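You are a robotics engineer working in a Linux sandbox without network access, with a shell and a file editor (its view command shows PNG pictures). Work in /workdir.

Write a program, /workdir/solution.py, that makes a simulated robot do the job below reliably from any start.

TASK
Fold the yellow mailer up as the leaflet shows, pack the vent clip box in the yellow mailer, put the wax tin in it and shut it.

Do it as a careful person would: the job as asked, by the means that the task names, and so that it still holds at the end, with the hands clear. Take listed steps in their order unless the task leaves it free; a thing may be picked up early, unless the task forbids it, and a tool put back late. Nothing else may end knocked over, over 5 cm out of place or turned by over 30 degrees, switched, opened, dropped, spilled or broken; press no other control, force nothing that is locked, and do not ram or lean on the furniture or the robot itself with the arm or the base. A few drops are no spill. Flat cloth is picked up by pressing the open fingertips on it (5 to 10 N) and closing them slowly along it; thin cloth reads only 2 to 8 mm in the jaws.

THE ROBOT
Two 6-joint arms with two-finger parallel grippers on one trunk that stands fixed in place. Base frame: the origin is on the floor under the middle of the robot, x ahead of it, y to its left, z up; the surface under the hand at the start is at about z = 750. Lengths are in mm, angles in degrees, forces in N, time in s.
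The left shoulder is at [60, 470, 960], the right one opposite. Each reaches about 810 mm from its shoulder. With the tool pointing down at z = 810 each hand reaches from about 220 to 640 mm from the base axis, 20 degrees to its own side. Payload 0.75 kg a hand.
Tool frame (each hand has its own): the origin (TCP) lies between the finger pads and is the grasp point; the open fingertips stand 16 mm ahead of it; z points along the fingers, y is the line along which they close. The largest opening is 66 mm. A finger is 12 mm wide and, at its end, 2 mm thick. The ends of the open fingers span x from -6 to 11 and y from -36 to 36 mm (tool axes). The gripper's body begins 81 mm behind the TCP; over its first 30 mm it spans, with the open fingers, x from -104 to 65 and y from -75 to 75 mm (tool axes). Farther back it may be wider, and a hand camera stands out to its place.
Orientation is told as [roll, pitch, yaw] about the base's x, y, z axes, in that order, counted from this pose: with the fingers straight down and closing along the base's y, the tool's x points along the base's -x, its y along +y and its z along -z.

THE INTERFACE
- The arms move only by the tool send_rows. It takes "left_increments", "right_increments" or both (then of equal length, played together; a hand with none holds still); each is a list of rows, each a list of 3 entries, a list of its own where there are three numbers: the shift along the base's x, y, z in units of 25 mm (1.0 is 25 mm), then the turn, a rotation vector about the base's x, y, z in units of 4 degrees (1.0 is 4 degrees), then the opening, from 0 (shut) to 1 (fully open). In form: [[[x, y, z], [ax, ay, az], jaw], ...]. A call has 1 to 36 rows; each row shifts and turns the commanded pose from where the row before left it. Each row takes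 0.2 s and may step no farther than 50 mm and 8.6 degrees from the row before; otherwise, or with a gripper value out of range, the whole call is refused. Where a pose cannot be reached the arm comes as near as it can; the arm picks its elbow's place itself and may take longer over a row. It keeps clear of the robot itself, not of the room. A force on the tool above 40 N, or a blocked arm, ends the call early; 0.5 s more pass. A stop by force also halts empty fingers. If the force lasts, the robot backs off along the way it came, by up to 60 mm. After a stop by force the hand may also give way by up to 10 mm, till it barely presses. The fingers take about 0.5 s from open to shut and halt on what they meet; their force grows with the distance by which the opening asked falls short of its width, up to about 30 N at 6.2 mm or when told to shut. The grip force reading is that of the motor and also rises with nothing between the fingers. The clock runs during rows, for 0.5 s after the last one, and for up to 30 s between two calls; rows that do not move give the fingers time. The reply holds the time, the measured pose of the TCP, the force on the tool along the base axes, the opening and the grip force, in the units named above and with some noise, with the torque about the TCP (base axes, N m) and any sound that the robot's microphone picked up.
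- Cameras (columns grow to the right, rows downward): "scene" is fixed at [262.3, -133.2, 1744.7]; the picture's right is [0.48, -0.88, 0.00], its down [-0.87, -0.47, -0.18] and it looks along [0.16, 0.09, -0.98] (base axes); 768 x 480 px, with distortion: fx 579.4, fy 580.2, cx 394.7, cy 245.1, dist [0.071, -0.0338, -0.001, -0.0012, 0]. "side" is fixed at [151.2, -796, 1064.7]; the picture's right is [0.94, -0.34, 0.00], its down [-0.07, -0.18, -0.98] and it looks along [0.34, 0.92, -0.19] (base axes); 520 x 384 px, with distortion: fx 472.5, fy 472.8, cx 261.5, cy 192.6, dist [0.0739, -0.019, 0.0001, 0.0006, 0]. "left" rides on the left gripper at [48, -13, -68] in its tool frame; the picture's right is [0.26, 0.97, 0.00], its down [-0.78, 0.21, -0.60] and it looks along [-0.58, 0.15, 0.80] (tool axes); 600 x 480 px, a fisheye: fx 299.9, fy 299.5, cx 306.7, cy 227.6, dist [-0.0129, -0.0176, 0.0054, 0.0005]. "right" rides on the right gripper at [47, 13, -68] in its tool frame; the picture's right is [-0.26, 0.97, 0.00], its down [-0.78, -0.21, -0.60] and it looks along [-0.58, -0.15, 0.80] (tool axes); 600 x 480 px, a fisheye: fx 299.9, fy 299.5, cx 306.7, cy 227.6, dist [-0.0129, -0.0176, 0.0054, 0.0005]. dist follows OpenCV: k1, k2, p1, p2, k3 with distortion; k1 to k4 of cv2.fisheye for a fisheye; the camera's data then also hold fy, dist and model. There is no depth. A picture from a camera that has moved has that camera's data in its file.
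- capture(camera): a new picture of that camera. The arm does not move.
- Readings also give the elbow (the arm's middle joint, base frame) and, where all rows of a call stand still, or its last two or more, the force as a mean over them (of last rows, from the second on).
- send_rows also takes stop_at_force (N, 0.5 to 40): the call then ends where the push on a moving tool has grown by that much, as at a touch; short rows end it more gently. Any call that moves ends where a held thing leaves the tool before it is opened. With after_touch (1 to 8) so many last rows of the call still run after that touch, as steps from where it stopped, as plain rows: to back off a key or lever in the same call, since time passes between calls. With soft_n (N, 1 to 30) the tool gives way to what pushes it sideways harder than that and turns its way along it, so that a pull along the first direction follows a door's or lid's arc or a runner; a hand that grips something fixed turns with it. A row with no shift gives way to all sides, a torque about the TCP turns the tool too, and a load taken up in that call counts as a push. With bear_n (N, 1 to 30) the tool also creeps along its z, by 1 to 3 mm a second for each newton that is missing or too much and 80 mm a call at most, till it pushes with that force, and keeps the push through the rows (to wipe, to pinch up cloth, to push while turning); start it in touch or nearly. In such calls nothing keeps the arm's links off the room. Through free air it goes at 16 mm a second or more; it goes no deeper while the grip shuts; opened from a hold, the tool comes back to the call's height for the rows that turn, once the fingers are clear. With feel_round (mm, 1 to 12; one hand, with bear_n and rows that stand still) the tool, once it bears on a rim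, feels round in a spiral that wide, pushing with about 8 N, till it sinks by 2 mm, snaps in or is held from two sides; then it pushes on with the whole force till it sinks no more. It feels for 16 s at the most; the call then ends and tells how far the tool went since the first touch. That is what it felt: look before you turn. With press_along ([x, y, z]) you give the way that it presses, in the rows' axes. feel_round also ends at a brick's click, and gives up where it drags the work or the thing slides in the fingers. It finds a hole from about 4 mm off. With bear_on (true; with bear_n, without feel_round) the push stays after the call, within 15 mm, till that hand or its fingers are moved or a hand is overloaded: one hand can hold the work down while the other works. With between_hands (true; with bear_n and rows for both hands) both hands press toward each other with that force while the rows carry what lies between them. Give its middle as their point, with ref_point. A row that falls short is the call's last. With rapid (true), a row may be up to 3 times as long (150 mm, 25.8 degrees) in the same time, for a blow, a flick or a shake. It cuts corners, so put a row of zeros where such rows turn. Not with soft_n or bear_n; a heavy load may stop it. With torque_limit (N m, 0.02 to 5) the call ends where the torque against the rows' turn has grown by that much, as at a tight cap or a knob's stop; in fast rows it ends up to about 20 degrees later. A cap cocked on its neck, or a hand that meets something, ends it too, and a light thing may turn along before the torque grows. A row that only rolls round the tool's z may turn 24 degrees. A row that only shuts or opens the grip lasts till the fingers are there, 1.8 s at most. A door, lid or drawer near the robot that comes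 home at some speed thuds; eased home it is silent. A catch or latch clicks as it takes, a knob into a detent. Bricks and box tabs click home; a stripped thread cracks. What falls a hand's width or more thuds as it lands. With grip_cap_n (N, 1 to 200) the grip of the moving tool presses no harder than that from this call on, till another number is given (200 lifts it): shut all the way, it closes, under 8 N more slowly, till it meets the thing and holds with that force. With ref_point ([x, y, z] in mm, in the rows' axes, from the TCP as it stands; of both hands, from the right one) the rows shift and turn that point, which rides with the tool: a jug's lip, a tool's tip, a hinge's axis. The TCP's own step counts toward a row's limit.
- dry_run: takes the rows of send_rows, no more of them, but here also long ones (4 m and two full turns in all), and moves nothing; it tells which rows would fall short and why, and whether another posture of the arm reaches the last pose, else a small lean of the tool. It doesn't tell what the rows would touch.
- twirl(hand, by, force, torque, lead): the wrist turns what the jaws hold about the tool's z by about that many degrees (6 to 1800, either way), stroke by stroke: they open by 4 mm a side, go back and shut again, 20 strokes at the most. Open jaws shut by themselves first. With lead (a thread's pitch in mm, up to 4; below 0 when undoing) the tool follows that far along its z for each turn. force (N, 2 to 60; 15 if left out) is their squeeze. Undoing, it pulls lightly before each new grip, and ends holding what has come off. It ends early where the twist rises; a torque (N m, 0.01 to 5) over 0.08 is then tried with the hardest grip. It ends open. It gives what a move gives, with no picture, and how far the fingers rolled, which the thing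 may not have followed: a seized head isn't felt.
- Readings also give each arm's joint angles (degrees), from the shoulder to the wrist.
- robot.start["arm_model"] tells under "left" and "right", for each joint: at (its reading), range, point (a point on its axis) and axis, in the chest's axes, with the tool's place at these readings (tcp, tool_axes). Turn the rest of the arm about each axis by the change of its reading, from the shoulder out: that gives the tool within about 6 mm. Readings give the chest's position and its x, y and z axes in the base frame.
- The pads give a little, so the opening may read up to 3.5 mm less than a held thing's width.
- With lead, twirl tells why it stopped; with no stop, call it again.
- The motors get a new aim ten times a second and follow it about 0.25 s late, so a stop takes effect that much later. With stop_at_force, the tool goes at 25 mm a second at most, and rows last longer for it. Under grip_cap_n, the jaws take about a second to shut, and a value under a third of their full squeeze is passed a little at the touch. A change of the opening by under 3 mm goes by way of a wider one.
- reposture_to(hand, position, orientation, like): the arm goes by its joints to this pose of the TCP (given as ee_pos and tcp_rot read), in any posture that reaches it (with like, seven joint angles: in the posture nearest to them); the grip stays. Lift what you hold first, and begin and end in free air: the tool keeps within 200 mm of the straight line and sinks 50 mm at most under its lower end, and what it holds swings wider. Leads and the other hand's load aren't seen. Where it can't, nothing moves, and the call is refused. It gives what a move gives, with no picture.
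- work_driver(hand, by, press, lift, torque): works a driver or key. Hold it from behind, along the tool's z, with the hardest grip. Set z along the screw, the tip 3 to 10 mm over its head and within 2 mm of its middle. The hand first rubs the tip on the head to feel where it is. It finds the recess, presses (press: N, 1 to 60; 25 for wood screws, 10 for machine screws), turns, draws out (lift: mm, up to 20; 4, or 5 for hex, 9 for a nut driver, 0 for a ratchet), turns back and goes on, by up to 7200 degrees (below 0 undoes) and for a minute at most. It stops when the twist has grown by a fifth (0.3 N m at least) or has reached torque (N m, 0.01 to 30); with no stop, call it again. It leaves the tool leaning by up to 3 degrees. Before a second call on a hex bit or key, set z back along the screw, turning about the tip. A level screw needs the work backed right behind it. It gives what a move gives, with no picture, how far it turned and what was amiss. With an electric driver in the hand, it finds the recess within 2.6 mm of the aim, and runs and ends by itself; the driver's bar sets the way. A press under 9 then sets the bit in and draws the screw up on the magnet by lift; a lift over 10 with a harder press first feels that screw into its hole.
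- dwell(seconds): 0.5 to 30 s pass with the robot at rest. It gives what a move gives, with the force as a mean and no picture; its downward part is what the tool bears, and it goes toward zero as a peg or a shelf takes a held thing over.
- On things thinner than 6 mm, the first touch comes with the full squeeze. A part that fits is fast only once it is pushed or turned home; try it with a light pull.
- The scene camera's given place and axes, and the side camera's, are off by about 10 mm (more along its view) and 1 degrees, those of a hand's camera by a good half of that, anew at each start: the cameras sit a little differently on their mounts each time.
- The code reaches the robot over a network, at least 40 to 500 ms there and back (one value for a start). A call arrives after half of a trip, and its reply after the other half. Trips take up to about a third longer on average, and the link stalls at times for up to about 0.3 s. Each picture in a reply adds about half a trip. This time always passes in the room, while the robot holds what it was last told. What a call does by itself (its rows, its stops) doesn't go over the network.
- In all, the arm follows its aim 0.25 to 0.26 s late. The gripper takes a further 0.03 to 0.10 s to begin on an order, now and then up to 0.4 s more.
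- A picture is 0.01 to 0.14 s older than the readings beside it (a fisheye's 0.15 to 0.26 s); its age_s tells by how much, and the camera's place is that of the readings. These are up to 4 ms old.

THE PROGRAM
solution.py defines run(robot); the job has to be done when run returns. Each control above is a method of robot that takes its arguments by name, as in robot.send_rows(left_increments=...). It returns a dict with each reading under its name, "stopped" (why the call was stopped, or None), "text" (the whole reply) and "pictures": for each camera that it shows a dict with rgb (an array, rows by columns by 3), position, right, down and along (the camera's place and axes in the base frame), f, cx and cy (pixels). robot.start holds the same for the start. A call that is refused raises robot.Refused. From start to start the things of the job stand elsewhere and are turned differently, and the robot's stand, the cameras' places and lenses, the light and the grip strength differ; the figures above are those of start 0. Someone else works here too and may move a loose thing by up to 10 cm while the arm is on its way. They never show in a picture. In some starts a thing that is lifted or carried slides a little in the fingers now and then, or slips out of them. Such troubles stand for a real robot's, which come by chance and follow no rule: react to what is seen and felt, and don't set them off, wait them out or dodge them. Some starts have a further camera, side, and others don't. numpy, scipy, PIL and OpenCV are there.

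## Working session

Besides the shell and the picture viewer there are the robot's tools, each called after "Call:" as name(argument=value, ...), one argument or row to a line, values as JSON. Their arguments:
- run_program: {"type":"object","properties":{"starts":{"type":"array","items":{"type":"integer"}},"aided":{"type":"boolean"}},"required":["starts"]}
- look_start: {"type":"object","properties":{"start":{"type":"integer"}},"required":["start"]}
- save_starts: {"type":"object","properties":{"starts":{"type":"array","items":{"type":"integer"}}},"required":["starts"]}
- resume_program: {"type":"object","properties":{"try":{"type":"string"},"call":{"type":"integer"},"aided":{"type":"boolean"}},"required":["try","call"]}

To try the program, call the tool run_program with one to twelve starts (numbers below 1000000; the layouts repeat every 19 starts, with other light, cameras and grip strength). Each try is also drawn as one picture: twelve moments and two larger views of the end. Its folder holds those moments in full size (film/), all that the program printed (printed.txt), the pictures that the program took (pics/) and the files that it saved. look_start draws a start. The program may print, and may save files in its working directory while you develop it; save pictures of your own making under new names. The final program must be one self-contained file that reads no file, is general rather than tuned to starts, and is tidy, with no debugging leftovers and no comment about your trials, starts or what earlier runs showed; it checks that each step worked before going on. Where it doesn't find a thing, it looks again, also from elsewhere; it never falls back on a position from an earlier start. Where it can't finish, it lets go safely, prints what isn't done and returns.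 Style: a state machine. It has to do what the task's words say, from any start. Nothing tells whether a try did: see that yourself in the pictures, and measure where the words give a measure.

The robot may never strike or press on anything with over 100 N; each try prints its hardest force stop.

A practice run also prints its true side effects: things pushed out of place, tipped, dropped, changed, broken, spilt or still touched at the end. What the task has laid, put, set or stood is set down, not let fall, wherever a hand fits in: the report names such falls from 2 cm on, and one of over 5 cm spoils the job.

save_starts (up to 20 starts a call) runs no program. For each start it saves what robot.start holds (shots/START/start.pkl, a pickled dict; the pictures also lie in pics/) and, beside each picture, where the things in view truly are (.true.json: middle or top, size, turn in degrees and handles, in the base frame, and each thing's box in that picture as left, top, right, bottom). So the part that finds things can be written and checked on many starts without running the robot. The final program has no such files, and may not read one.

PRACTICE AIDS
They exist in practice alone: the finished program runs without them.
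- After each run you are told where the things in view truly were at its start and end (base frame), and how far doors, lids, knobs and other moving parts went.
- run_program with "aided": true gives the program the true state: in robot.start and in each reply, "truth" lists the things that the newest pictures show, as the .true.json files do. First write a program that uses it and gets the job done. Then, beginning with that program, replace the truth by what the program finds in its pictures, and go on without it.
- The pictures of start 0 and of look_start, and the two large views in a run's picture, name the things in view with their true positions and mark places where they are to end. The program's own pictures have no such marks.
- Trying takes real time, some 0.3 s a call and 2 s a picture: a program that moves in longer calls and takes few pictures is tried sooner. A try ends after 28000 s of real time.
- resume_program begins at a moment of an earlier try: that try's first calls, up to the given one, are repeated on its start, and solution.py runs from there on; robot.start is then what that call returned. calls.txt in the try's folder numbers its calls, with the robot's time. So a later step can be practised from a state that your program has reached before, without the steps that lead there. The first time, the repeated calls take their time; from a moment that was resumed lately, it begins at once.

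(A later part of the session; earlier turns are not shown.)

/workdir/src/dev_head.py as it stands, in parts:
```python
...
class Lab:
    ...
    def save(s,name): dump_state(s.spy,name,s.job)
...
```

Call:
run_program(
  starts=[209,210,211,212,213,214,215,216,217,218],
)

```text
start 209: the program ran to its end; ended at 876 s after 377 calls; force stops 0; side effects: none; picture: runs/069_start209/film.png
truly, at the start (base frame, mm): yellow mailer middle [361.0, 2.0, 751.0], turned -79.0 degrees; vent clip box middle [459.0, 228.0, 758.0], turned -75.0 degrees; yellow mailer inside top [365.0, 2.0, 753.0], turned -79.0 degrees; wax tin middle [540.0, -219.0, 758.0], turned 13.0 degrees; yellow mailer left wall top middle [332.0, 155.0, 751.0], turned to -0.0 degrees (shut 90.0, open 0.0); yellow mailer left inner wall middle [326.0, 186.0, 751.0], turned to -0.0 degrees (shut 90.0, open 0.0); yellow mailer left outer wall middle [338.0, 122.0, 751.0], turned to -0.0 degrees (shut 90.0, open 0.0); yellow mailer left front ear middle [267.0, 96.0, 751.0], turned to -0.0 degrees (shut 90.0, open 0.0); yellow mailer right front ear middle [308.0, -120.0, 751.0], turned to -0.0 degrees (shut 90.0, open 0.0); yellow mailer left back ear middle [413.0, 124.0, 751.0], turned to 0.0 degrees (shut 90.0, open 0.0); yellow mailer right wall top middle [390.0, -151.0, 751.0], turned to -0.0 degrees (shut 90.0, open 0.0); yellow mailer right inner wall middle [396.0, -183.0, 751.0], turned to -0.0 degrees (shut 90.0, open 0.0); yellow mailer right outer wall middle [384.0, -119.0, 751.0], turned to -0.0 degrees (shut 90.0, open 0.0); yellow mailer front wall middle [287.0, -13.0, 751.0], turned to 0.0 degrees (shut 90.0, open 0.0); yellow mailer left lid wing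 middle [489.0, 131.0, 751.0], turned to 0.0 degrees (shut 90.0, open 0.0); yellow mailer right back ear middle [455.0, -93.0, 751.0], turned to 0.0 degrees (shut 90.0, open 0.0)
truly, at the end (base frame, mm): yellow mailer middle [360.0, 0.0, 751.0], turned -91.0 degrees; vent clip box middle [365.0, 37.0, 761.0], turned -2.0 degrees; yellow mailer inside top [364.0, 0.0, 753.0], turned -91.0 degrees; wax tin middle [362.0, -26.0, 761.0], turned 1.0 degrees; pivot cap middle [315.0, 365.0, 756.0], turned -90.0 degrees; spoiler middle [315.0, 450.0, 758.0], turned -90.0 degrees; pivot cap middle [380.0, 465.0, 756.0], turned -90.0 degrees; green cloth middle [308.0, -516.0, 769.0]; yellow mailer right wall top middle [359.0, -90.0, 811.0], turned to 81.3 degrees (shut 90.0, open 0.0); yellow mailer left wall top middle [361.0, 90.0, 811.0], turned to 81.6 degrees (shut 90.0, open 0.0); orange cloth middle [497.0, 390.0, 757.0]; yellow mailer right front ear middle [332.0, -90.0, 780.0], turned to 89.4 degrees (shut 90.0, open 0.0); yellow mailer right outer wall middle [359.0, -93.0, 781.0], turned to 89.6 degrees (shut 90.0, open 0.0); yellow mailer left front ear middle [334.0, 91.0, 780.0], turned to 89.4 degrees (shut 90.0, open 0.0); yellow mailer left outer wall middle [361.0, 94.0, 781.0], turned to 89.6 degrees (shut 90.0, open 0.0); yellow mailer right inner wall middle [359.0, -86.0, 783.0], turned to 97.9 degrees (shut 90.0, open 0.0)
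truly, parts that move: yellow mailer left wall top turns from 90 (shut) to 0 (open) degrees: -0 at the start, -1.3 to 95 on the way, 81.6 at the end; yellow mailer left inner wall turns from 90 (shut) to 0 (open) degrees: -0 at the start, -0 to 99.7 on the way, 97.6 at the end; yellow mailer left outer wall turns from 90 (shut) to 0 (open) degrees: -0 at the start, -0.1 to 90.5 on the way, 89.6 at the end; yellow mailer left front ear turns from 90 (shut) to 0 (open) degrees: -0 at the start, -15 to 155.1 on the way, 89.4 at the end; yellow mailer right front ear turns from 90 (shut) to 0 (open) degrees: -0 at the start, -15 to 145.9 on the way, 89.4 at the end; yellow mailer left back ear turns from 90 (shut) to 0 (open) degrees: 0 at the start, -5.7 to 146.4 on the way, 89.4 at the end; yellow mailer right wall top turns from 90 (shut) to 0 (open) degrees: -0 at the start, -0.6 to 86.4 on the way, 81.3 at the end; yellow mailer right inner wall turns from 90 (shut) to 0 (open) degrees: -0 at the start, -0 to 103 on the way, 97.9 at the end
The mailer is folded, packed and shut.

start 210: the program ran to its end; ended at 997 s after 421 calls; force stops 0; side effects: none; picture: runs/069_start210/film.png
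truly, at the start (base frame, mm): yellow mailer middle [353.0, 0.0, 751.0], turned -69.0 degrees; vent clip box middle [478.0, 285.0, 758.0], turned -34.0 degrees; yellow mailer inside top [357.0, 1.0, 753.0], turned -69.0 degrees; wax tin middle [531.0, -134.0, 758.0], turned -68.0 degrees; yellow mailer left inner wall middle [287.0, 175.0, 751.0], turned to -0.0 degrees (shut 90.0, open 0.0); yellow mailer left back ear middle [384.0, 129.0, 751.0], turned to 0.0 degrees (shut 90.0, open 0.0); yellow mailer left wall top middle [298.0, 146.0, 751.0], turned to -0.0 degrees (shut 90.0, open 0.0); yellow mailer right front ear middle [322.0, -130.0, 751.0], turned to -0.0 degrees (shut 90.0, open 0.0); yellow mailer left outer wall middle [310.0, 115.0, 751.0], turned to -0.0 degrees (shut 90.0, open 0.0); yellow mailer left lid wing middle [457.0, 149.0, 751.0], turned to 0.0 degrees (shut 90.0, open 0.0); yellow mailer right outer wall middle [396.0, -115.0, 751.0], turned to -0.0 degrees (shut 90.0, open 0.0); yellow mailer right wall top middle [408.0, -146.0, 751.0], turned to -0.0 degrees (shut 90.0, open 0.0); yellow mailer right inner wall middle [419.0, -176.0, 751.0], turned to -0.0 degrees (shut 90.0, open 0.0); yellow mailer front wall middle [282.0, -27.0, 751.0], turned to 0.0 degrees (shut 90.0, open 0.0); yellow mailer left front ear middle [245.0, 76.0, 751.0], turned to -0.0 degrees (shut 90.0, open 0.0); yellow mailer right back ear middle [461.0, -77.0, 751.0], turned to 0.0 degrees (shut 90.0, open 0.0)
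truly, at the end (base frame, mm): yellow mailer middle [364.0, 0.0, 752.0], turned -89.0 degrees; vent clip box middle [369.0, 38.0, 762.0], turned -1.0 degrees; yellow mailer inside top [368.0, 0.0, 753.0], turned -89.0 degrees; wax tin middle [369.0, -28.0, 761.0], turned -79.0 degrees; pivot cap middle [315.0, 415.0, 756.0], turned -90.0 degrees; green cloth middle [308.0, -466.0, 769.0]; spoiler middle [315.0, 500.0, 758.0], turned -90.0 degrees; yellow mailer left wall top middle [363.0, 90.0, 810.0], turned to 95.0 degrees (shut 90.0, open 0.0); pivot cap middle [380.0, 515.0, 756.0], turned -90.0 degrees; yellow mailer right wall top middle [365.0, -90.0, 811.0], turned to 80.8 degrees (shut 90.0, open 0.0); pink cloth middle [461.0, -488.0, 764.0]; yellow mailer left front ear middle [337.0, 90.0, 780.0], turned to 89.4 degrees (shut 90.0, open 0.0); yellow mailer left outer wall middle [363.0, 93.0, 781.0], turned to 89.6 degrees (shut 90.0, open 0.0); yellow mailer right front ear middle [338.0, -90.0, 780.0], turned to 89.4 degrees (shut 90.0, open 0.0); orange cloth middle [497.0, 440.0, 757.0]; yellow mailer right outer wall middle [365.0, -94.0, 781.0], turned to 89.6 degrees (shut 90.0, open 0.0)
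truly, parts that move: yellow mailer left inner wall turns from 90 (shut) to 0 (open) degrees: -0 at the start, -0 to 101.9 on the way, 84.8 at the end; yellow mailer left back ear turns from 90 (shut) to 0 (open) degrees: 0 at the start, -4.9 to 144.8 on the way, 89.4 at the end; yellow mailer left wall top turns from 90 (shut) to 0 (open) degrees: -0 at the start, -1.2 to 98.5 on the way, 95 at the end; yellow mailer right front ear turns from 90 (shut) to 0 (open) degrees: -0 at the start, -11.7 to 144 on the way, 89.4 at the end; yellow mailer left outer wall turns from 90 (shut) to 0 (open) degrees: -0 at the start, -0.1 to 90.5 on the way, 89.6 at the end; yellow mailer left lid wing turns from 90 (shut) to 0 (open) degrees: 0 at the start, 0 to 161.2 on the way, 95.1 at the end; yellow mailer right outer wall turns from 90 (shut) to 0 (open) degrees: -0 at the start, -0 to 90.4 on the way, 89.6 at the end; yellow mailer right wall top turns from 90 (shut) to 0 (open) degrees: -0 at the start, -0.7 to 86.4 on the way, 80.8 at the end
While finding the mailer: the left camera could not be measured.
While finding the mailer: the left camera could not be measured.
While finding the mailer: the left camera could not be measured.
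The mailer is folded, packed and shut.

start 211: the program ran to its end; ended at 800 s after 318 calls; force stops 0; side effects: none; picture: runs/069_start211/film.png
truly, at the start (base frame, mm): yellow mailer middle [349.0, 65.0, 751.0], turned -106.0 degrees; vent clip box middle [538.0, 235.0, 758.0], turned 8.0 degrees; yellow mailer inside top [353.0, 64.0, 753.0], turned -106.0 degrees; wax tin middle [555.0, -213.0, 758.0], turned -40.0 degrees; yellow mailer right inner wall middle [298.0, -116.0, 751.0], turned to -0.0 degrees (shut 90.0, open 0.0); yellow mailer right wall top middle [307.0, -85.0, 751.0], turned to -0.0 degrees (shut 90.0, open 0.0); yellow mailer right outer wall middle [315.0, -54.0, 751.0], turned to -0.0 degrees (shut 90.0, open 0.0); yellow mailer right back ear middle [391.0, -62.0, 751.0], turned to 0.0 degrees (shut 90.0, open 0.0); yellow mailer right front ear middle [247.0, -21.0, 751.0], turned to -0.0 degrees (shut 90.0, open 0.0); yellow mailer right lid wing middle [465.0, -76.0, 751.0], turned to 0.0 degrees (shut 90.0, open 0.0); yellow mailer back wall middle [422.0, 44.0, 751.0], turned to -0.0 degrees (shut 90.0, open 0.0); yellow mailer front wall middle [276.0, 85.0, 751.0], turned to 0.0 degrees (shut 90.0, open 0.0); yellow mailer lid middle [494.0, 24.0, 751.0], turned to -0.0 degrees (shut 90.0, open 0.0); yellow mailer left front ear middle [307.0, 191.0, 751.0], turned to -0.0 degrees (shut 90.0, open 0.0); yellow mailer left outer wall middle [382.0, 183.0, 751.0], turned to -0.0 degrees (shut 90.0, open 0.0); yellow mailer left wall top middle [391.0, 215.0, 751.0], turned to -0.0 degrees (shut 90.0, open 0.0)
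truly, at the end (base frame, mm): yellow mailer middle [361.0, 30.0, 752.0], turned -91.0 degrees; vent clip box middle [364.0, 69.0, 762.0], turned 0.0 degrees; yellow mailer inside top [365.0, 30.0, 753.0], turned -91.0 degrees; wax tin middle [367.0, 3.0, 761.0], turned -50.0 degrees; green cloth middle [308.0, -416.0, 769.0]; pivot cap middle [315.0, 465.0, 756.0], turned -90.0 degrees; yellow mailer left wall top middle [362.0, 120.0, 810.0], turned to 95.0 degrees (shut 90.0, open 0.0); yellow mailer left front ear middle [335.0, 121.0, 780.0], turned to 89.4 degrees (shut 90.0, open 0.0); pink cloth middle [461.0, -438.0, 764.0]; yellow mailer left outer wall middle [362.0, 124.0, 781.0], turned to 89.6 degrees (shut 90.0, open 0.0); yellow mailer left inner wall middle [362.0, 117.0, 781.0], turned to 84.9 degrees (shut 90.0, open 0.0); yellow mailer left lid wing middle [365.0, 110.0, 787.0], turned to 94.7 degrees (shut 90.0, open 0.0); spoiler middle [315.0, 550.0, 758.0], turned -90.0 degrees; yellow mailer left back ear middle [389.0, 120.0, 779.0], turned to 89.4 degrees (shut 90.0, open 0.0); yellow mailer right wall top middle [360.0, -60.0, 811.0], turned to 81.0 degrees (shut 90.0, open 0.0); yellow mailer right front ear middle [333.0, -60.0, 780.0], turned to 89.4 degrees (shut 90.0, open 0.0)
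truly, parts that move: yellow mailer right inner wall turns from 90 (shut) to 0 (open) degrees: -0 at the start, -0 to 104.8 on the way, 98.2 at the end; yellow mailer right wall top turns from 90 (shut) to 0 (open) degrees: -0 at the start, -1 to 88.9 on the way, 81 at the end; yellow mailer right outer wall turns from 90 (shut) to 0 (open) degrees: -0 at the start, -0 to 90.5 on the way, 89.6 at the end; yellow mailer right back ear turns from 90 (shut) to 0 (open) degrees: 0 at the start, -5.4 to 142.3 on the way, 89.4 at the end; yellow mailer right front ear turns from 90 (shut) to 0 (open) degrees: -0 at the start, -16.1 to 145.7 on the way, 89.4 at the end; yellow mailer right lid wing turns from 90 (shut) to 0 (open) degrees: 0 at the start, 0 to 162.5 on the way, 95.9 at the end; yellow mailer back wall turns from 90 (shut) to 0 (open) degrees: -0 at the start, -0 to 138.3 on the way, 83.1 at the end; yellow mailer front wall turns from 90 (shut) to 0 (open) degrees: 0 at the start, 0 to 143.9 on the way, 89.3 at the end
The mailer is folded, packed and shut.

start 212: the program ran to its end; ended at 976 s after 378 calls; force stops 0; side effects: none; picture: runs/069_start212/film.png
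truly, at the start (base frame, mm): yellow mailer middle [349.0, 2.0, 751.0], turned -70.0 degrees; vent clip box middle [564.0, 209.0, 758.0], turned 127.0 degrees; yellow mailer inside top [353.0, 4.0, 753.0], turned -70.0 degrees; wax tin middle [460.0, -253.0, 758.0], turned 93.0 degrees; yellow mailer left back ear middle [382.0, 131.0, 751.0], turned to 0.0 degrees (shut 90.0, open 0.0); yellow mailer left lid wing middle [456.0, 150.0, 751.0], turned to 0.0 degrees (shut 90.0, open 0.0); yellow mailer left outer wall middle [308.0, 118.0, 751.0], turned to -0.0 degrees (shut 90.0, open 0.0); yellow mailer left wall top middle [297.0, 149.0, 751.0], turned to -0.0 degrees (shut 90.0, open 0.0); yellow mailer left inner wall middle [286.0, 179.0, 751.0], turned to -0.0 degrees (shut 90.0, open 0.0); yellow mailer back wall middle [421.0, 28.0, 751.0], turned to -0.0 degrees (shut 90.0, open 0.0); yellow mailer lid middle [491.0, 53.0, 751.0], turned to -0.0 degrees (shut 90.0, open 0.0); yellow mailer left front ear middle [242.0, 81.0, 751.0], turned to -0.0 degrees (shut 90.0, open 0.0); yellow mailer tuck flap middle [558.0, 77.0, 751.0], turned to -0.0 degrees (shut 90.0, open 0.0); yellow mailer right inner wall middle [413.0, -174.0, 751.0], turned to -0.0 degrees (shut 90.0, open 0.0); yellow mailer right wall top middle [402.0, -144.0, 751.0], turned to -0.0 degrees (shut 90.0, open 0.0); yellow mailer right front ear middle [317.0, -126.0, 751.0], turned to -0.0 degrees (shut 90.0, open 0.0)
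truly, at the end (base frame, mm): yellow mailer middle [363.0, 2.0, 751.0], turned -90.0 degrees; vent clip box middle [365.0, 44.0, 761.0], turned 177.0 degrees; yellow mailer inside top [367.0, 2.0, 753.0], turned -90.0 degrees; wax tin middle [365.0, -26.0, 761.0], turned 72.0 degrees; pivot cap middle [315.0, 365.0, 756.0], turned -90.0 degrees; spoiler middle [315.0, 450.0, 758.0], turned -90.0 degrees; green cloth middle [308.0, -516.0, 769.0]; pivot cap middle [380.0, 465.0, 756.0], turned -90.0 degrees; yellow mailer right wall top middle [363.0, -88.0, 811.0], turned to 78.5 degrees (shut 90.0, open 0.0); yellow mailer left wall top middle [363.0, 92.0, 811.0], turned to 80.3 degrees (shut 90.0, open 0.0); orange cloth middle [497.0, 391.0, 757.0]; yellow mailer left front ear middle [336.0, 92.0, 780.0], turned to 89.4 degrees (shut 90.0, open 0.0); yellow mailer right front ear middle [336.0, -88.0, 780.0], turned to 89.4 degrees (shut 90.0, open 0.0); yellow mailer right outer wall middle [363.0, -91.0, 781.0], turned to 89.6 degrees (shut 90.0, open 0.0); yellow mailer left outer wall middle [363.0, 96.0, 781.0], turned to 89.6 degrees (shut 90.0, open 0.0); yellow mailer right inner wall middle [363.0, -84.0, 783.0], turned to 100.6 degrees (shut 90.0, open 0.0)
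truly, parts that move: yellow mailer left back ear turns from 90 (shut) to 0 (open) degrees: 0 at the start, -5.1 to 144.3 on the way, 89.4 at the end; yellow mailer left lid wing turns from 90 (shut) to 0 (open) degrees: 0 at the start, 0 to 163.5 on the way, 94.4 at the end; yellow mailer left outer wall turns from 90 (shut) to 0 (open) degrees: -0 at the start, -0.1 to 90.6 on the way, 89.6 at the end; yellow mailer left wall top turns from 90 (shut) to 0 (open) degrees: -0 at the start, -1.4 to 94.4 on the way, 80.3 at the end; yellow mailer left inner wall turns from 90 (shut) to 0 (open) degrees: -0 at the start, -0 to 103.2 on the way, 98.9 at the end; yellow mailer back wall turns from 90 (shut) to 0 (open) degrees: -0 at the start, -0 to 138.2 on the way, 82.6 at the end; yellow mailer lid turns from 90 (shut) to 0 (open) degrees: -0 at the start, -0.3 to 94.3 on the way, 94.1 at the end; yellow mailer left front ear turns from 90 (shut) to 0 (open) degrees: -0 at the start, -16.7 to 150.4 on the way, 89.4 at the end
The mailer is folded, packed and shut.

start 213: the program ran to its end; ended at 1056 s after 417 calls; force stops 0; side effects: none; picture: runs/069_start213/film.png
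truly, at the start (base frame, mm): yellow mailer middle [378.0, 115.0, 751.0], turned -75.0 degrees; vent clip box middle [420.0, 338.0, 758.0], turned 91.0 degrees; yellow mailer inside top [382.0, 116.0, 753.0], turned -75.0 degrees; wax tin middle [339.0, -185.0, 758.0], turned 13.0 degrees; yellow mailer right front ear middle [336.0, -11.0, 751.0], turned to -0.0 degrees (shut 90.0, open 0.0); yellow mailer right wall top middle [419.0, -36.0, 751.0], turned to -0.0 degrees (shut 90.0, open 0.0); yellow mailer right inner wall middle [428.0, -66.0, 751.0], turned to -0.0 degrees (shut 90.0, open 0.0); yellow mailer right outer wall middle [411.0, -4.0, 751.0], turned to -0.0 degrees (shut 90.0, open 0.0); yellow mailer left outer wall middle [345.0, 233.0, 751.0], turned to -0.0 degrees (shut 90.0, open 0.0); yellow mailer left wall top middle [336.0, 265.0, 751.0], turned to -0.0 degrees (shut 90.0, open 0.0); yellow mailer left inner wall middle [328.0, 296.0, 751.0], turned to -0.0 degrees (shut 90.0, open 0.0); yellow mailer left back ear middle [420.0, 240.0, 751.0], turned to 0.0 degrees (shut 90.0, open 0.0); yellow mailer left front ear middle [277.0, 201.0, 751.0], turned to -0.0 degrees (shut 90.0, open 0.0); yellow mailer right back ear middle [479.0, 28.0, 751.0], turned to 0.0 degrees (shut 90.0, open 0.0); yellow mailer front wall middle [305.0, 94.0, 751.0], turned to 0.0 degrees (shut 90.0, open 0.0); yellow mailer back wall middle [451.0, 135.0, 751.0], turned to -0.0 degrees (shut 90.0, open 0.0)
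truly, at the end (base frame, mm): yellow mailer middle [362.0, 29.0, 751.0], turned -91.0 degrees; vent clip box middle [367.0, 67.0, 761.0], turned 177.0 degrees; yellow mailer inside top [366.0, 29.0, 753.0], turned -91.0 degrees; wax tin middle [368.0, 1.0, 761.0], turned -10.0 degrees; green cloth middle [308.0, -416.0, 769.0]; pivot cap middle [315.0, 465.0, 756.0], turned -90.0 degrees; yellow mailer left wall top middle [364.0, 119.0, 811.0], turned to 82.5 degrees (shut 90.0, open 0.0); pink cloth middle [461.0, -438.0, 764.0]; yellow mailer left front ear middle [337.0, 120.0, 780.0], turned to 89.4 degrees (shut 90.0, open 0.0); yellow mailer left outer wall middle [364.0, 123.0, 781.0], turned to 89.6 degrees (shut 90.0, open 0.0); yellow mailer left inner wall middle [364.0, 115.0, 783.0], turned to 96.8 degrees (shut 90.0, open 0.0); yellow mailer left lid wing middle [367.0, 109.0, 787.0], turned to 95.6 degrees (shut 90.0, open 0.0); spoiler middle [315.0, 550.0, 758.0], turned -90.0 degrees; yellow mailer left back ear middle [390.0, 119.0, 780.0], turned to 89.4 degrees (shut 90.0, open 0.0); yellow mailer right wall top middle [361.0, -61.0, 811.0], turned to 78.1 degrees (shut 90.0, open 0.0); pivot cap middle [380.0, 565.0, 756.0], turned -90.0 degrees
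truly, parts that move: yellow mailer right front ear turns from 90 (shut) to 0 (open) degrees: -0 at the start, -11.1 to 145.7 on the way, 89.4 at the end; yellow mailer right wall top turns from 90 (shut) to 0 (open) degrees: -0 at the start, -0.8 to 83.3 on the way, 78.1 at the end; yellow mailer right inner wall turns from 90 (shut) to 0 (open) degrees: -0 at the start, -0 to 109 on the way, 101 at the end; yellow mailer right outer wall turns from 90 (shut) to 0 (open) degrees: -0 at the start, -0 to 90.6 on the way, 89.6 at the end; yellow mailer left outer wall turns from 90 (shut) to 0 (open) degrees: -0 at the start, -0.1 to 90.6 on the way, 89.6 at the end; yellow mailer left wall top turns from 90 (shut) to 0 (open) degrees: -0 at the start, -1 to 94.7 on the way, 82.5 at the end; yellow mailer left inner wall turns from 90 (shut) to 0 (open) degrees: -0 at the start, -0 to 102.2 on the way, 96.8 at the end; yellow mailer left back ear turns from 90 (shut) to 0 (open) degrees: 0 at the start, -6.2 to 146.2 on the way, 89.4 at the end
While packing the wax tin: the wax tin is no longer where it was.
The mailer is folded, packed and shut.

start 214: the program ran to its end; ended at 971 s after 401 calls; force stops 0; side effects: none; picture: runs/069_start214/film.png
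truly, at the start (base frame, mm): yellow mailer middle [381.0, 16.0, 751.0], turned -115.0 degrees; vent clip box middle [557.0, 190.0, 758.0], turned -39.0 degrees; yellow mailer inside top [385.0, 14.0, 753.0], turned -115.0 degrees; wax tin middle [381.0, -228.0, 758.0], turned -19.0 degrees; yellow mailer left front ear middle [360.0, 147.0, 751.0], turned to -0.0 degrees (shut 90.0, open 0.0); yellow mailer left outer wall middle [433.0, 127.0, 751.0], turned to -0.0 degrees (shut 90.0, open 0.0); yellow mailer left wall top middle [447.0, 157.0, 751.0], turned to -0.0 degrees (shut 90.0, open 0.0); yellow mailer left inner wall middle [461.0, 186.0, 751.0], turned to -0.0 degrees (shut 90.0, open 0.0); yellow mailer left back ear middle [495.0, 84.0, 751.0], turned to 0.0 degrees (shut 90.0, open 0.0); yellow mailer front wall middle [313.0, 48.0, 751.0], turned to 0.0 degrees (shut 90.0, open 0.0); yellow mailer back wall middle [450.0, -16.0, 751.0], turned to -0.0 degrees (shut 90.0, open 0.0); yellow mailer left lid wing middle [561.0, 46.0, 751.0], turned to 0.0 degrees (shut 90.0, open 0.0); pivot cap middle [315.0, 365.0, 756.0], turned -90.0 degrees; yellow mailer right front ear middle [267.0, -52.0, 751.0], turned to -0.0 degrees (shut 90.0, open 0.0); yellow mailer lid middle [518.0, -48.0, 751.0], turned to -0.0 degrees (shut 90.0, open 0.0); yellow mailer right wall top middle [315.0, -125.0, 751.0], turned to -0.0 degrees (shut 90.0, open 0.0)
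truly, at the end (base frame, mm): yellow mailer middle [363.0, 16.0, 751.0], turned -91.0 degrees; vent clip box middle [372.0, 56.0, 761.0], turned -4.0 degrees; yellow mailer inside top [367.0, 16.0, 753.0], turned -91.0 degrees; wax tin middle [365.0, -11.0, 761.0], turned -28.0 degrees; pivot cap middle [315.0, 365.0, 756.0], turned -90.0 degrees; spoiler middle [315.0, 450.0, 758.0], turned -90.0 degrees; green cloth middle [308.0, -516.0, 769.0]; pivot cap middle [380.0, 465.0, 756.0], turned -90.0 degrees; yellow mailer left wall top middle [364.0, 106.0, 811.0], turned to 83.2 degrees (shut 90.0, open 0.0); yellow mailer left front ear middle [337.0, 106.0, 780.0], turned to 89.4 degrees (shut 90.0, open 0.0); yellow mailer left outer wall middle [364.0, 110.0, 781.0], turned to 89.6 degrees (shut 90.0, open 0.0); orange cloth middle [497.0, 390.0, 757.0]; yellow mailer left inner wall middle [364.0, 102.0, 783.0], turned to 96.1 degrees (shut 90.0, open 0.0); yellow mailer left lid wing middle [366.0, 96.0, 787.0], turned to 94.4 degrees (shut 90.0, open 0.0); yellow mailer right wall top middle [362.0, -74.0, 811.0], turned to 80.8 degrees (shut 90.0, open 0.0); yellow mailer left back ear middle [390.0, 106.0, 779.0], turned to 89.4 degrees (shut 90.0, open 0.0)
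truly, parts that move: yellow mailer left front ear turns from 90 (shut) to 0 (open) degrees: -0 at the start, -12.9 to 150.8 on the way, 89.4 at the end; yellow mailer left outer wall turns from 90 (shut) to 0 (open) degrees: -0 at the start, -0.1 to 90.6 on the way, 89.6 at the end; yellow mailer left wall top turns from 90 (shut) to 0 (open) degrees: -0 at the start, -0.6 to 97.1 on the way, 83.2 at the end; yellow mailer left inner wall turns from 90 (shut) to 0 (open) degrees: -0 at the start, -0 to 99 on the way, 96.1 at the end; yellow mailer left back ear turns from 90 (shut) to 0 (open) degrees: 0 at the start, -5.2 to 143.2 on the way, 89.4 at the end; yellow mailer front wall turns from 90 (shut) to 0 (open) degrees: 0 at the start, 0 to 142.7 on the way, 89.2 at the end; yellow mailer back wall turns from 90 (shut) to 0 (open) degrees: -0 at the start, -0 to 138.2 on the way, 91.3 at the end; yellow mailer left lid wing turns from 90 (shut) to 0 (open) degrees: 0 at the start, 0 to 161.1 on the way, 94.4 at the end
The mailer is folded, packed and shut.

start 215: the program ran to its end; ended at 1098 s after 457 calls; force stops 0; side effects: none; picture: runs/069_start215/film.png
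truly, at the start (base frame, mm): yellow mailer middle [349.0, -67.0, 751.0], turned -95.0 degrees; vent clip box middle [488.0, 117.0, 758.0], turned 87.0 degrees; yellow mailer inside top [353.0, -68.0, 753.0], turned -95.0 degrees; wax tin middle [562.0, -269.0, 758.0], turned 27.0 degrees; yellow mailer right wall top middle [336.0, -223.0, 751.0], turned to -0.0 degrees (shut 90.0, open 0.0); yellow mailer right outer wall middle [338.0, -190.0, 751.0], turned to -0.0 degrees (shut 90.0, open 0.0); yellow mailer right inner wall middle [333.0, -254.0, 751.0], turned to -0.0 degrees (shut 90.0, open 0.0); yellow mailer right back ear middle [414.0, -183.0, 751.0], turned to 0.0 degrees (shut 90.0, open 0.0); yellow mailer right front ear middle [265.0, -170.0, 751.0], turned to -0.0 degrees (shut 90.0, open 0.0); yellow mailer right lid wing middle [490.0, -183.0, 751.0], turned to 0.0 degrees (shut 90.0, open 0.0); yellow mailer left front ear middle [284.0, 49.0, 751.0], turned to -0.0 degrees (shut 90.0, open 0.0); yellow mailer back wall middle [425.0, -74.0, 751.0], turned to -0.0 degrees (shut 90.0, open 0.0); yellow mailer left wall top middle [362.0, 88.0, 751.0], turned to -0.0 degrees (shut 90.0, open 0.0); yellow mailer left outer wall middle [360.0, 55.0, 751.0], turned to -0.0 degrees (shut 90.0, open 0.0); yellow mailer left inner wall middle [365.0, 120.0, 751.0], turned to -0.0 degrees (shut 90.0, open 0.0); yellow mailer front wall middle [274.0, -61.0, 751.0], turned to -0.0 degrees (shut 90.0, open 0.0)
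truly, at the end (base frame, mm): yellow mailer middle [346.0, -16.0, 751.0], turned -89.0 degrees; vent clip box middle [348.0, 24.0, 761.0], turned 180.0 degrees; yellow mailer inside top [350.0, -16.0, 753.0], turned -89.0 degrees; wax tin middle [349.0, -43.0, 761.0], turned 47.0 degrees; pivot cap middle [315.0, 315.0, 756.0], turned -90.0 degrees; spoiler middle [315.0, 400.0, 758.0], turned -90.0 degrees; pivot cap middle [380.0, 415.0, 756.0], turned -90.0 degrees; yellow mailer right wall top middle [348.0, -106.0, 811.0], turned to 78.2 degrees (shut 90.0, open 0.0); orange cloth middle [497.0, 341.0, 757.0]; yellow mailer right outer wall middle [348.0, -110.0, 781.0], turned to 89.6 degrees (shut 90.0, open 0.0); yellow mailer right front ear middle [321.0, -107.0, 780.0], turned to 89.4 degrees (shut 90.0, open 0.0); yellow mailer right inner wall middle [348.0, -103.0, 783.0], turned to 100.9 degrees (shut 90.0, open 0.0); yellow mailer right lid wing middle [351.0, -96.0, 787.0], turned to 95.6 degrees (shut 90.0, open 0.0); green cloth middle [308.0, -566.0, 769.0]; yellow mailer left wall top middle [345.0, 74.0, 811.0], turned to 80.3 degrees (shut 90.0, open 0.0); yellow mailer right back ear middle [374.0, -106.0, 780.0], turned to 89.4 degrees (shut 90.0, open 0.0)
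truly, parts that move: yellow mailer right wall top turns from 90 (shut) to 0 (open) degrees: -0 at the start, -0.9 to 84.9 on the way, 78.2 at the end; yellow mailer right outer wall turns from 90 (shut) to 0 (open) degrees: -0 at the start, -0.1 to 90.6 on the way, 89.6 at the end; yellow mailer right inner wall turns from 90 (shut) to 0 (open) degrees: -0 at the start, -0 to 108.7 on the way, 100.9 at the end; yellow mailer right back ear turns from 90 (shut) to 0 (open) degrees: 0 at the start, -6.2 to 146.3 on the way, 89.4 at the end; yellow mailer right front ear turns from 90 (shut) to 0 (open) degrees: -0 at the start, -12.8 to 148.4 on the way, 89.4 at the end; yellow mailer right lid wing turns from 90 (shut) to 0 (open) degrees: 0 at the start, 0 to 162.1 on the way, 95.6 at the end; yellow mailer left front ear turns from 90 (shut) to 0 (open) degrees: -0 at the start, -12.8 to 145.9 on the way, 89.4 at the end; yellow mailer back wall turns from 90 (shut) to 0 (open) degrees: -0 at the start, -0 to 139 on the way, 82.9 at the end
While packing the vent clip box: the vent clip box now lies too near to the mailer.
The mailer is folded, packed and shut.

start 216: the program ran to its end; ended at 858 s after 344 calls; force stops 0; side effects: none; picture: runs/069_start216/film.png
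truly, at the start (base frame, mm): yellow mailer middle [380.0, 99.0, 751.0], turned -89.0 degrees; vent clip box middle [533.0, 333.0, 758.0], turned 135.0 degrees; yellow mailer inside top [384.0, 99.0, 753.0], turned -89.0 degrees; wax tin middle [551.0, -179.0, 758.0], turned 128.0 degrees; yellow mailer left inner wall middle [377.0, 287.0, 751.0], turned to -0.0 degrees (shut 90.0, open 0.0); yellow mailer left wall top middle [378.0, 255.0, 751.0], turned to -0.0 degrees (shut 90.0, open 0.0); yellow mailer left back ear middle [453.0, 210.0, 751.0], turned to 0.0 degrees (shut 90.0, open 0.0); yellow mailer left outer wall middle [378.0, 222.0, 751.0], turned to -0.0 degrees (shut 90.0, open 0.0); yellow mailer left lid wing middle [529.0, 205.0, 751.0], turned to 0.0 degrees (shut 90.0, open 0.0); yellow mailer left front ear middle [304.0, 208.0, 751.0], turned to -0.0 degrees (shut 90.0, open 0.0); yellow mailer back wall middle [456.0, 100.0, 751.0], turned to -0.0 degrees (shut 90.0, open 0.0); yellow mailer lid middle [531.0, 101.0, 751.0], turned to -0.0 degrees (shut 90.0, open 0.0); pivot cap middle [315.0, 465.0, 756.0], turned -90.0 degrees; orange cloth middle [497.0, 491.0, 757.0]; yellow mailer front wall middle [304.0, 98.0, 751.0], turned to 0.0 degrees (shut 90.0, open 0.0); pink cloth middle [461.0, -438.0, 764.0]
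truly, at the end (base frame, mm): yellow mailer middle [363.0, 32.0, 752.0], turned -90.0 degrees; vent clip box middle [366.0, 69.0, 762.0], turned 177.0 degrees; yellow mailer inside top [367.0, 32.0, 753.0], turned -90.0 degrees; wax tin middle [367.0, 3.0, 761.0], turned 119.0 degrees; green cloth middle [308.0, -416.0, 769.0]; pivot cap middle [315.0, 465.0, 756.0], turned -90.0 degrees; yellow mailer left wall top middle [363.0, 122.0, 810.0], turned to 95.0 degrees (shut 90.0, open 0.0); pink cloth middle [461.0, -438.0, 764.0]; yellow mailer left front ear middle [337.0, 122.0, 780.0], turned to 89.4 degrees (shut 90.0, open 0.0); yellow mailer left outer wall middle [363.0, 125.0, 781.0], turned to 89.5 degrees (shut 90.0, open 0.0); yellow mailer left inner wall middle [363.0, 118.0, 781.0], turned to 84.3 degrees (shut 90.0, open 0.0); yellow mailer left lid wing middle [367.0, 112.0, 787.0], turned to 94.3 degrees (shut 90.0, open 0.0); spoiler middle [315.0, 550.0, 758.0], turned -90.0 degrees; yellow mailer left back ear middle [390.0, 122.0, 780.0], turned to 89.4 degrees (shut 90.0, open 0.0); yellow mailer right wall top middle [362.0, -58.0, 811.0], turned to 79.0 degrees (shut 90.0, open 0.0); pivot cap middle [380.0, 565.0, 756.0], turned -90.0 degrees
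truly, parts that move: yellow mailer left inner wall turns from 90 (shut) to 0 (open) degrees: -0 at the start, -0 to 107 on the way, 84.3 at the end; yellow mailer left wall top turns from 90 (shut) to 0 (open) degrees: -0 at the start, -1.1 to 96.7 on the way, 95 at the end; yellow mailer left back ear turns from 90 (shut) to 0 (open) degrees: 0 at the start, -4 to 145.9 on the way, 89.4 at the end; yellow mailer left outer wall turns from 90 (shut) to 0 (open) degrees: -0 at the start, -0.2 to 90.5 on the way, 89.5 at the end; yellow mailer left lid wing turns from 90 (shut) to 0 (open) degrees: 0 at the start, 0 to 162.5 on the way, 94.3 at the end; yellow mailer left front ear turns from 90 (shut) to 0 (open) degrees: -0 at the start, -12.3 to 148.5 on the way, 89.4 at the end; yellow mailer back wall turns from 90 (shut) to 0 (open) degrees: -0 at the start, -0 to 137.4 on the way, 83.7 at the end; yellow mailer lid turns from 90 (shut) to 0 (open) degrees: -0 at the start, -0.2 to 93.8 on the way, 93.5 at the end
The mailer is folded, packed and shut.

start 217: the program ran to its end; ended at 860 s after 376 calls; force stops 0; side effects: none; picture: runs/069_start217/film.png
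truly, at the start (base frame, mm): yellow mailer middle [357.0, -109.0, 751.0], turned -96.0 degrees; vent clip box middle [462.0, 168.0, 758.0], turned -141.0 degrees; yellow mailer inside top [361.0, -109.0, 753.0], turned -96.0 degrees; wax tin middle [591.0, -323.0, 758.0], turned -115.0 degrees; yellow mailer left inner wall middle [378.0, 78.0, 751.0], turned to -0.0 degrees (shut 90.0, open 0.0); yellow mailer left wall top middle [375.0, 46.0, 751.0], turned to -0.0 degrees (shut 90.0, open 0.0); yellow mailer left outer wall middle [371.0, 13.0, 751.0], turned to -0.0 degrees (shut 90.0, open 0.0); yellow mailer left front ear middle [295.0, 9.0, 751.0], turned to -0.0 degrees (shut 90.0, open 0.0); yellow mailer left back ear middle [443.0, -8.0, 751.0], turned to 0.0 degrees (shut 90.0, open 0.0); yellow mailer right wall top middle [340.0, -264.0, 751.0], turned to -0.0 degrees (shut 90.0, open 0.0); yellow mailer right outer wall middle [343.0, -231.0, 751.0], turned to -0.0 degrees (shut 90.0, open 0.0); yellow mailer right inner wall middle [336.0, -296.0, 751.0], turned to -0.0 degrees (shut 90.0, open 0.0); yellow mailer right back ear middle [419.0, -227.0, 751.0], turned to 0.0 degrees (shut 90.0, open 0.0); yellow mailer front wall middle [282.0, -101.0, 751.0], turned to 0.0 degrees (shut 90.0, open 0.0); yellow mailer left lid wing middle [518.0, -23.0, 751.0], turned to 0.0 degrees (shut 90.0, open 0.0); yellow mailer right front ear middle [271.0, -210.0, 751.0], turned to -0.0 degrees (shut 90.0, open 0.0)
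truly, at the end (base frame, mm): yellow mailer middle [364.0, -13.0, 751.0], turned -91.0 degrees; vent clip box middle [369.0, 26.0, 761.0], turned 177.0 degrees; yellow mailer inside top [368.0, -13.0, 753.0], turned -91.0 degrees; wax tin middle [366.0, -43.0, 761.0], turned -115.0 degrees; pivot cap middle [315.0, 315.0, 756.0], turned -90.0 degrees; spoiler middle [315.0, 400.0, 758.0], turned -90.0 degrees; pivot cap middle [380.0, 415.0, 756.0], turned -90.0 degrees; yellow mailer right wall top middle [363.0, -104.0, 811.0], turned to 79.0 degrees (shut 90.0, open 0.0); orange cloth middle [497.0, 340.0, 757.0]; yellow mailer left wall top middle [365.0, 77.0, 811.0], turned to 89.5 degrees (shut 90.0, open 0.0); green cloth middle [308.0, -566.0, 769.0]; yellow mailer right front ear middle [336.0, -103.0, 780.0], turned to 89.4 degrees (shut 90.0, open 0.0); yellow mailer right outer wall middle [363.0, -107.0, 781.0], turned to 89.6 degrees (shut 90.0, open 0.0); yellow mailer right inner wall middle [363.0, -100.0, 783.0], turned to 100.2 degrees (shut 90.0, open 0.0); yellow mailer right lid wing middle [365.0, -94.0, 787.0], turned to 94.4 degrees (shut 90.0, open 0.0); cloth tray middle [520.0, 340.0, 757.0], turned -90.0 degrees
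truly, parts that move: yellow mailer left inner wall turns from 90 (shut) to 0 (open) degrees: -0 at the start, -0 to 106.9 on the way, 89.8 at the end; yellow mailer left wall top turns from 90 (shut) to 0 (open) degrees: -0 at the start, -1.4 to 98.7 on the way, 89.5 at the end; yellow mailer left outer wall turns from 90 (shut) to 0 (open) degrees: -0 at the start, -0.1 to 90.6 on the way, 89.5 at the end; yellow mailer left front ear turns from 90 (shut) to 0 (open) degrees: -0 at the start, -16.1 to 149.6 on the way, 89.4 at the end; yellow mailer left back ear turns from 90 (shut) to 0 (open) degrees: 0 at the start, -6.1 to 146.4 on the way, 89.9 at the end; yellow mailer right wall top turns from 90 (shut) to 0 (open) degrees: -0 at the start, -0.7 to 84.3 on the way, 79 at the end; yellow mailer right outer wall turns from 90 (shut) to 0 (open) degrees: -0 at the start, -0 to 90.5 on the way, 89.6 at the end; yellow mailer right inner wall turns from 90 (shut) to 0 (open) degrees: -0 at the start, -0 to 107.3 on the way, 100.2 at the end
The mailer is folded, packed and shut.

start 218: the program ran to its end; ended at 926 s after 365 calls; force stops 0; side effects: none; picture: runs/069_start218/film.png
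truly, at the start (base frame, mm): yellow mailer middle [367.0, -27.0, 751.0], turned -109.0 degrees; vent clip box middle [343.0, 211.0, 758.0], turned 36.0 degrees; yellow mailer inside top [371.0, -29.0, 753.0], turned -109.0 degrees; wax tin middle [520.0, -273.0, 758.0], turned 160.0 degrees; yellow mailer left inner wall middle [429.0, 150.0, 751.0], turned to -0.0 degrees (shut 90.0, open 0.0); yellow mailer left wall top middle [418.0, 120.0, 751.0], turned to -0.0 degrees (shut 90.0, open 0.0); yellow mailer left outer wall middle [408.0, 89.0, 751.0], turned to -0.0 degrees (shut 90.0, open 0.0); yellow mailer left front ear middle [333.0, 101.0, 751.0], turned to -0.0 degrees (shut 90.0, open 0.0); yellow mailer left back ear middle [474.0, 52.0, 751.0], turned to 0.0 degrees (shut 90.0, open 0.0); yellow mailer front wall middle [296.0, -2.0, 751.0], turned to 0.0 degrees (shut 90.0, open 0.0); yellow mailer left lid wing middle [543.0, 20.0, 751.0], turned to 0.0 degrees (shut 90.0, open 0.0); yellow mailer back wall middle [439.0, -53.0, 751.0], turned to -0.0 degrees (shut 90.0, open 0.0); pivot cap middle [315.0, 365.0, 756.0], turned -90.0 degrees; yellow mailer right wall top middle [315.0, -175.0, 751.0], turned to -0.0 degrees (shut 90.0, open 0.0); yellow mailer right inner wall middle [305.0, -205.0, 751.0], turned to -0.0 degrees (shut 90.0, open 0.0); yellow mailer right outer wall middle [326.0, -144.0, 751.0], turned to -0.0 degrees (shut 90.0, open 0.0)
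truly, at the end (base frame, mm): yellow mailer middle [348.0, -19.0, 751.0], turned -89.0 degrees; vent clip box middle [354.0, 22.0, 761.0], turned 0.0 degrees; yellow mailer inside top [352.0, -19.0, 753.0], turned -89.0 degrees; wax tin middle [356.0, -45.0, 761.0], turned 152.0 degrees; pivot cap middle [315.0, 365.0, 756.0], turned -90.0 degrees; spoiler middle [315.0, 450.0, 758.0], turned -90.0 degrees; pivot cap middle [380.0, 465.0, 756.0], turned -90.0 degrees; green cloth middle [308.0, -516.0, 769.0]; yellow mailer right wall top middle [350.0, -109.0, 811.0], turned to 81.6 degrees (shut 90.0, open 0.0); yellow mailer right front ear middle [323.0, -110.0, 780.0], turned to 89.4 degrees (shut 90.0, open 0.0); yellow mailer right outer wall middle [350.0, -113.0, 781.0], turned to 89.6 degrees (shut 90.0, open 0.0); yellow mailer right inner wall middle [350.0, -106.0, 783.0], turned to 97.6 degrees (shut 90.0, open 0.0); orange cloth middle [497.0, 390.0, 757.0]; yellow mailer left wall top middle [347.0, 71.0, 811.0], turned to 82.0 degrees (shut 90.0, open 0.0); yellow mailer right lid wing middle [355.0, -99.0, 787.0], turned to 96.3 degrees (shut 90.0, open 0.0); yellow mailer right back ear middle [377.0, -109.0, 780.0], turned to 89.4 degrees (shut 90.0, open 0.0)
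truly, parts that move: yellow mailer left inner wall turns from 90 (shut) to 0 (open) degrees: -0 at the start, -0 to 99.4 on the way, 97.2 at the end; yellow mailer left wall top turns from 90 (shut) to 0 (open) degrees: -0 at the start, -1.3 to 95.3 on the way, 82 at the end; yellow mailer left outer wall turns from 90 (shut) to 0 (open) degrees: -0 at the start, -0.1 to 90.6 on the way, 89.6 at the end; yellow mailer left front ear turns from 90 (shut) to 0 (open) degrees: -0 at the start, -14.8 to 150.4 on the way, 89.4 at the end; yellow mailer left back ear turns from 90 (shut) to 0 (open) degrees: 0 at the start, -5.5 to 145.3 on the way, 89.4 at the end; yellow mailer front wall turns from 90 (shut) to 0 (open) degrees: 0 at the start, 0 to 143.5 on the way, 89.2 at the end; yellow mailer left lid wing turns from 90 (shut) to 0 (open) degrees: 0 at the start, 0 to 164.2 on the way, 94.8 at the end; yellow mailer back wall turns from 90 (shut) to 0 (open) degrees: -0 at the start, -0 to 138.4 on the way, 91.3 at the end
The mailer is folded, packed and shut.
```

```bash
cd /workdir; cp solution.py final_069.py; ls runs/069_start210/film | tail -4; python3 - <<'EOF'
from PIL import Image, ImageDraw
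import glob,json,numpy as np
rs=sorted(glob.glob('runs/069_*'))
W=Image.new('RGB',(1500,560))
for k,r in enumerate(rs):
    f=sorted(glob.glob(r+'/pics/*_right.png'))[-1]
    im=Image.open(f).crop((120,0,520,373)).resize((300,280)); ImageDraw.Draw(im).text((4,4),r[-3:],fill='red')
    W.paste(im,(k%5*300,k//5*280))
W.save('pics/m1.png')
EOF
sed -n 1,205p prog/40_calib.py | sed -n '/def finger_section/,/def solve_calibration/p'
```

```text
08_802s.png
09_851s.png
10_924s.png
11_997s.png
def finger_section(gap, side, back):
    """The four corners of a finger, so many mm back from its tip."""
    x0, x1 = FINGER_X - 4.95 - 0.344 * back, FINGER_X + 4.95 + 0.21 * back
    y0, y1 = gap / 2 - 0.13 + 0.091 * back, gap / 2 + 1.46 + 0.407 * back
    return np.array([(x, side * y, TIP - back) for x, y in ((x0, y0), (x1, y0), (x1, y1), (x0, y1))])


def finger_outline(gap, eye):
    """Points, tangents and outward directions on both fingers' outlines as seen from eye."""
    samples = []
    for side in (1, -1):
        corners = np.r_[finger_section(gap, side, 0), finger_section(gap, side, 32)]
        for i, j in [(k, (k + 1) % 4) for k in range(4)] + [(k, k + 4) for k in range(4)]:
            a, b = corners[i], corners[j]
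            beside = (corners - eye) @ unit(np.cross(a - eye, b - eye))
            length = np.linalg.norm(b - a)
            if length > 5 and (beside.min() > -1e-3 or beside.max() < 1e-3):
                for t in np.linspace(1.5 / length, 1 - 1.5 / length, 8 if length < 15 else 14):
                    point = a + (b - a) * t
                    samples.append((point, (b - a) / length, unit(point - corners.mean(0))))
    return [np.array(part) for part in zip(*samples)]


def fit_fingers(shots, mount):
    """A hand camera's pose on its hand, from the open fingers in its (picture, gap) shots."""
    lens = Lens(shots[0][0])
    values = [smoothed(picture, 0.7)[..., :2].mean(2) for picture, _ in shots]
    dark, x = 0.36 * np.percentile(values, 80), np.zeros(6)
    for reach in (30, 30, 20, 12, 6, 3, 3):
        found = []
        for value, (_, gap) in zip(values, shots):
            camera = mount @ nudge(x)
            points, tangents, outwards = finger_outline(gap, camera[:3, 3])
            p, n = edge_normals(lens, inverse(camera), points, tangents, outwards)
            v = profiles(value, p, n, reach)
            allowed = (v[:, :-20] < dark) & (v[:, 2:-18] < dark)
            offset, good = strongest_step(v[:, 12:-8] - v[:, 8:-12], allowed, reach, 12)
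            found.append((points[good], (p + n * offset[:, None])[good], n[good]))
        edges = [np.concatenate(part) for part in zip(*found)]
        weights = np.array([0.1, 0.1, 0.1, 3, 3, 3])
        x = least_squares(lambda x: np.r_[edge_errors(lens, inverse(mount @ nudge(x)), *edges), x * weights], x,
                          loss='soft_l1' if reach > 6 else 'cauchy', f_scale=max(0.5, reach / 10)).x
    close = np.abs(edge_errors(lens, inverse(mount @ nudge(x)), *edges)) < 1.0
    return mount @ nudge(x), close.sum() / (len(shots) * len(points))


def solve_calibration(views, mounts, place):
```

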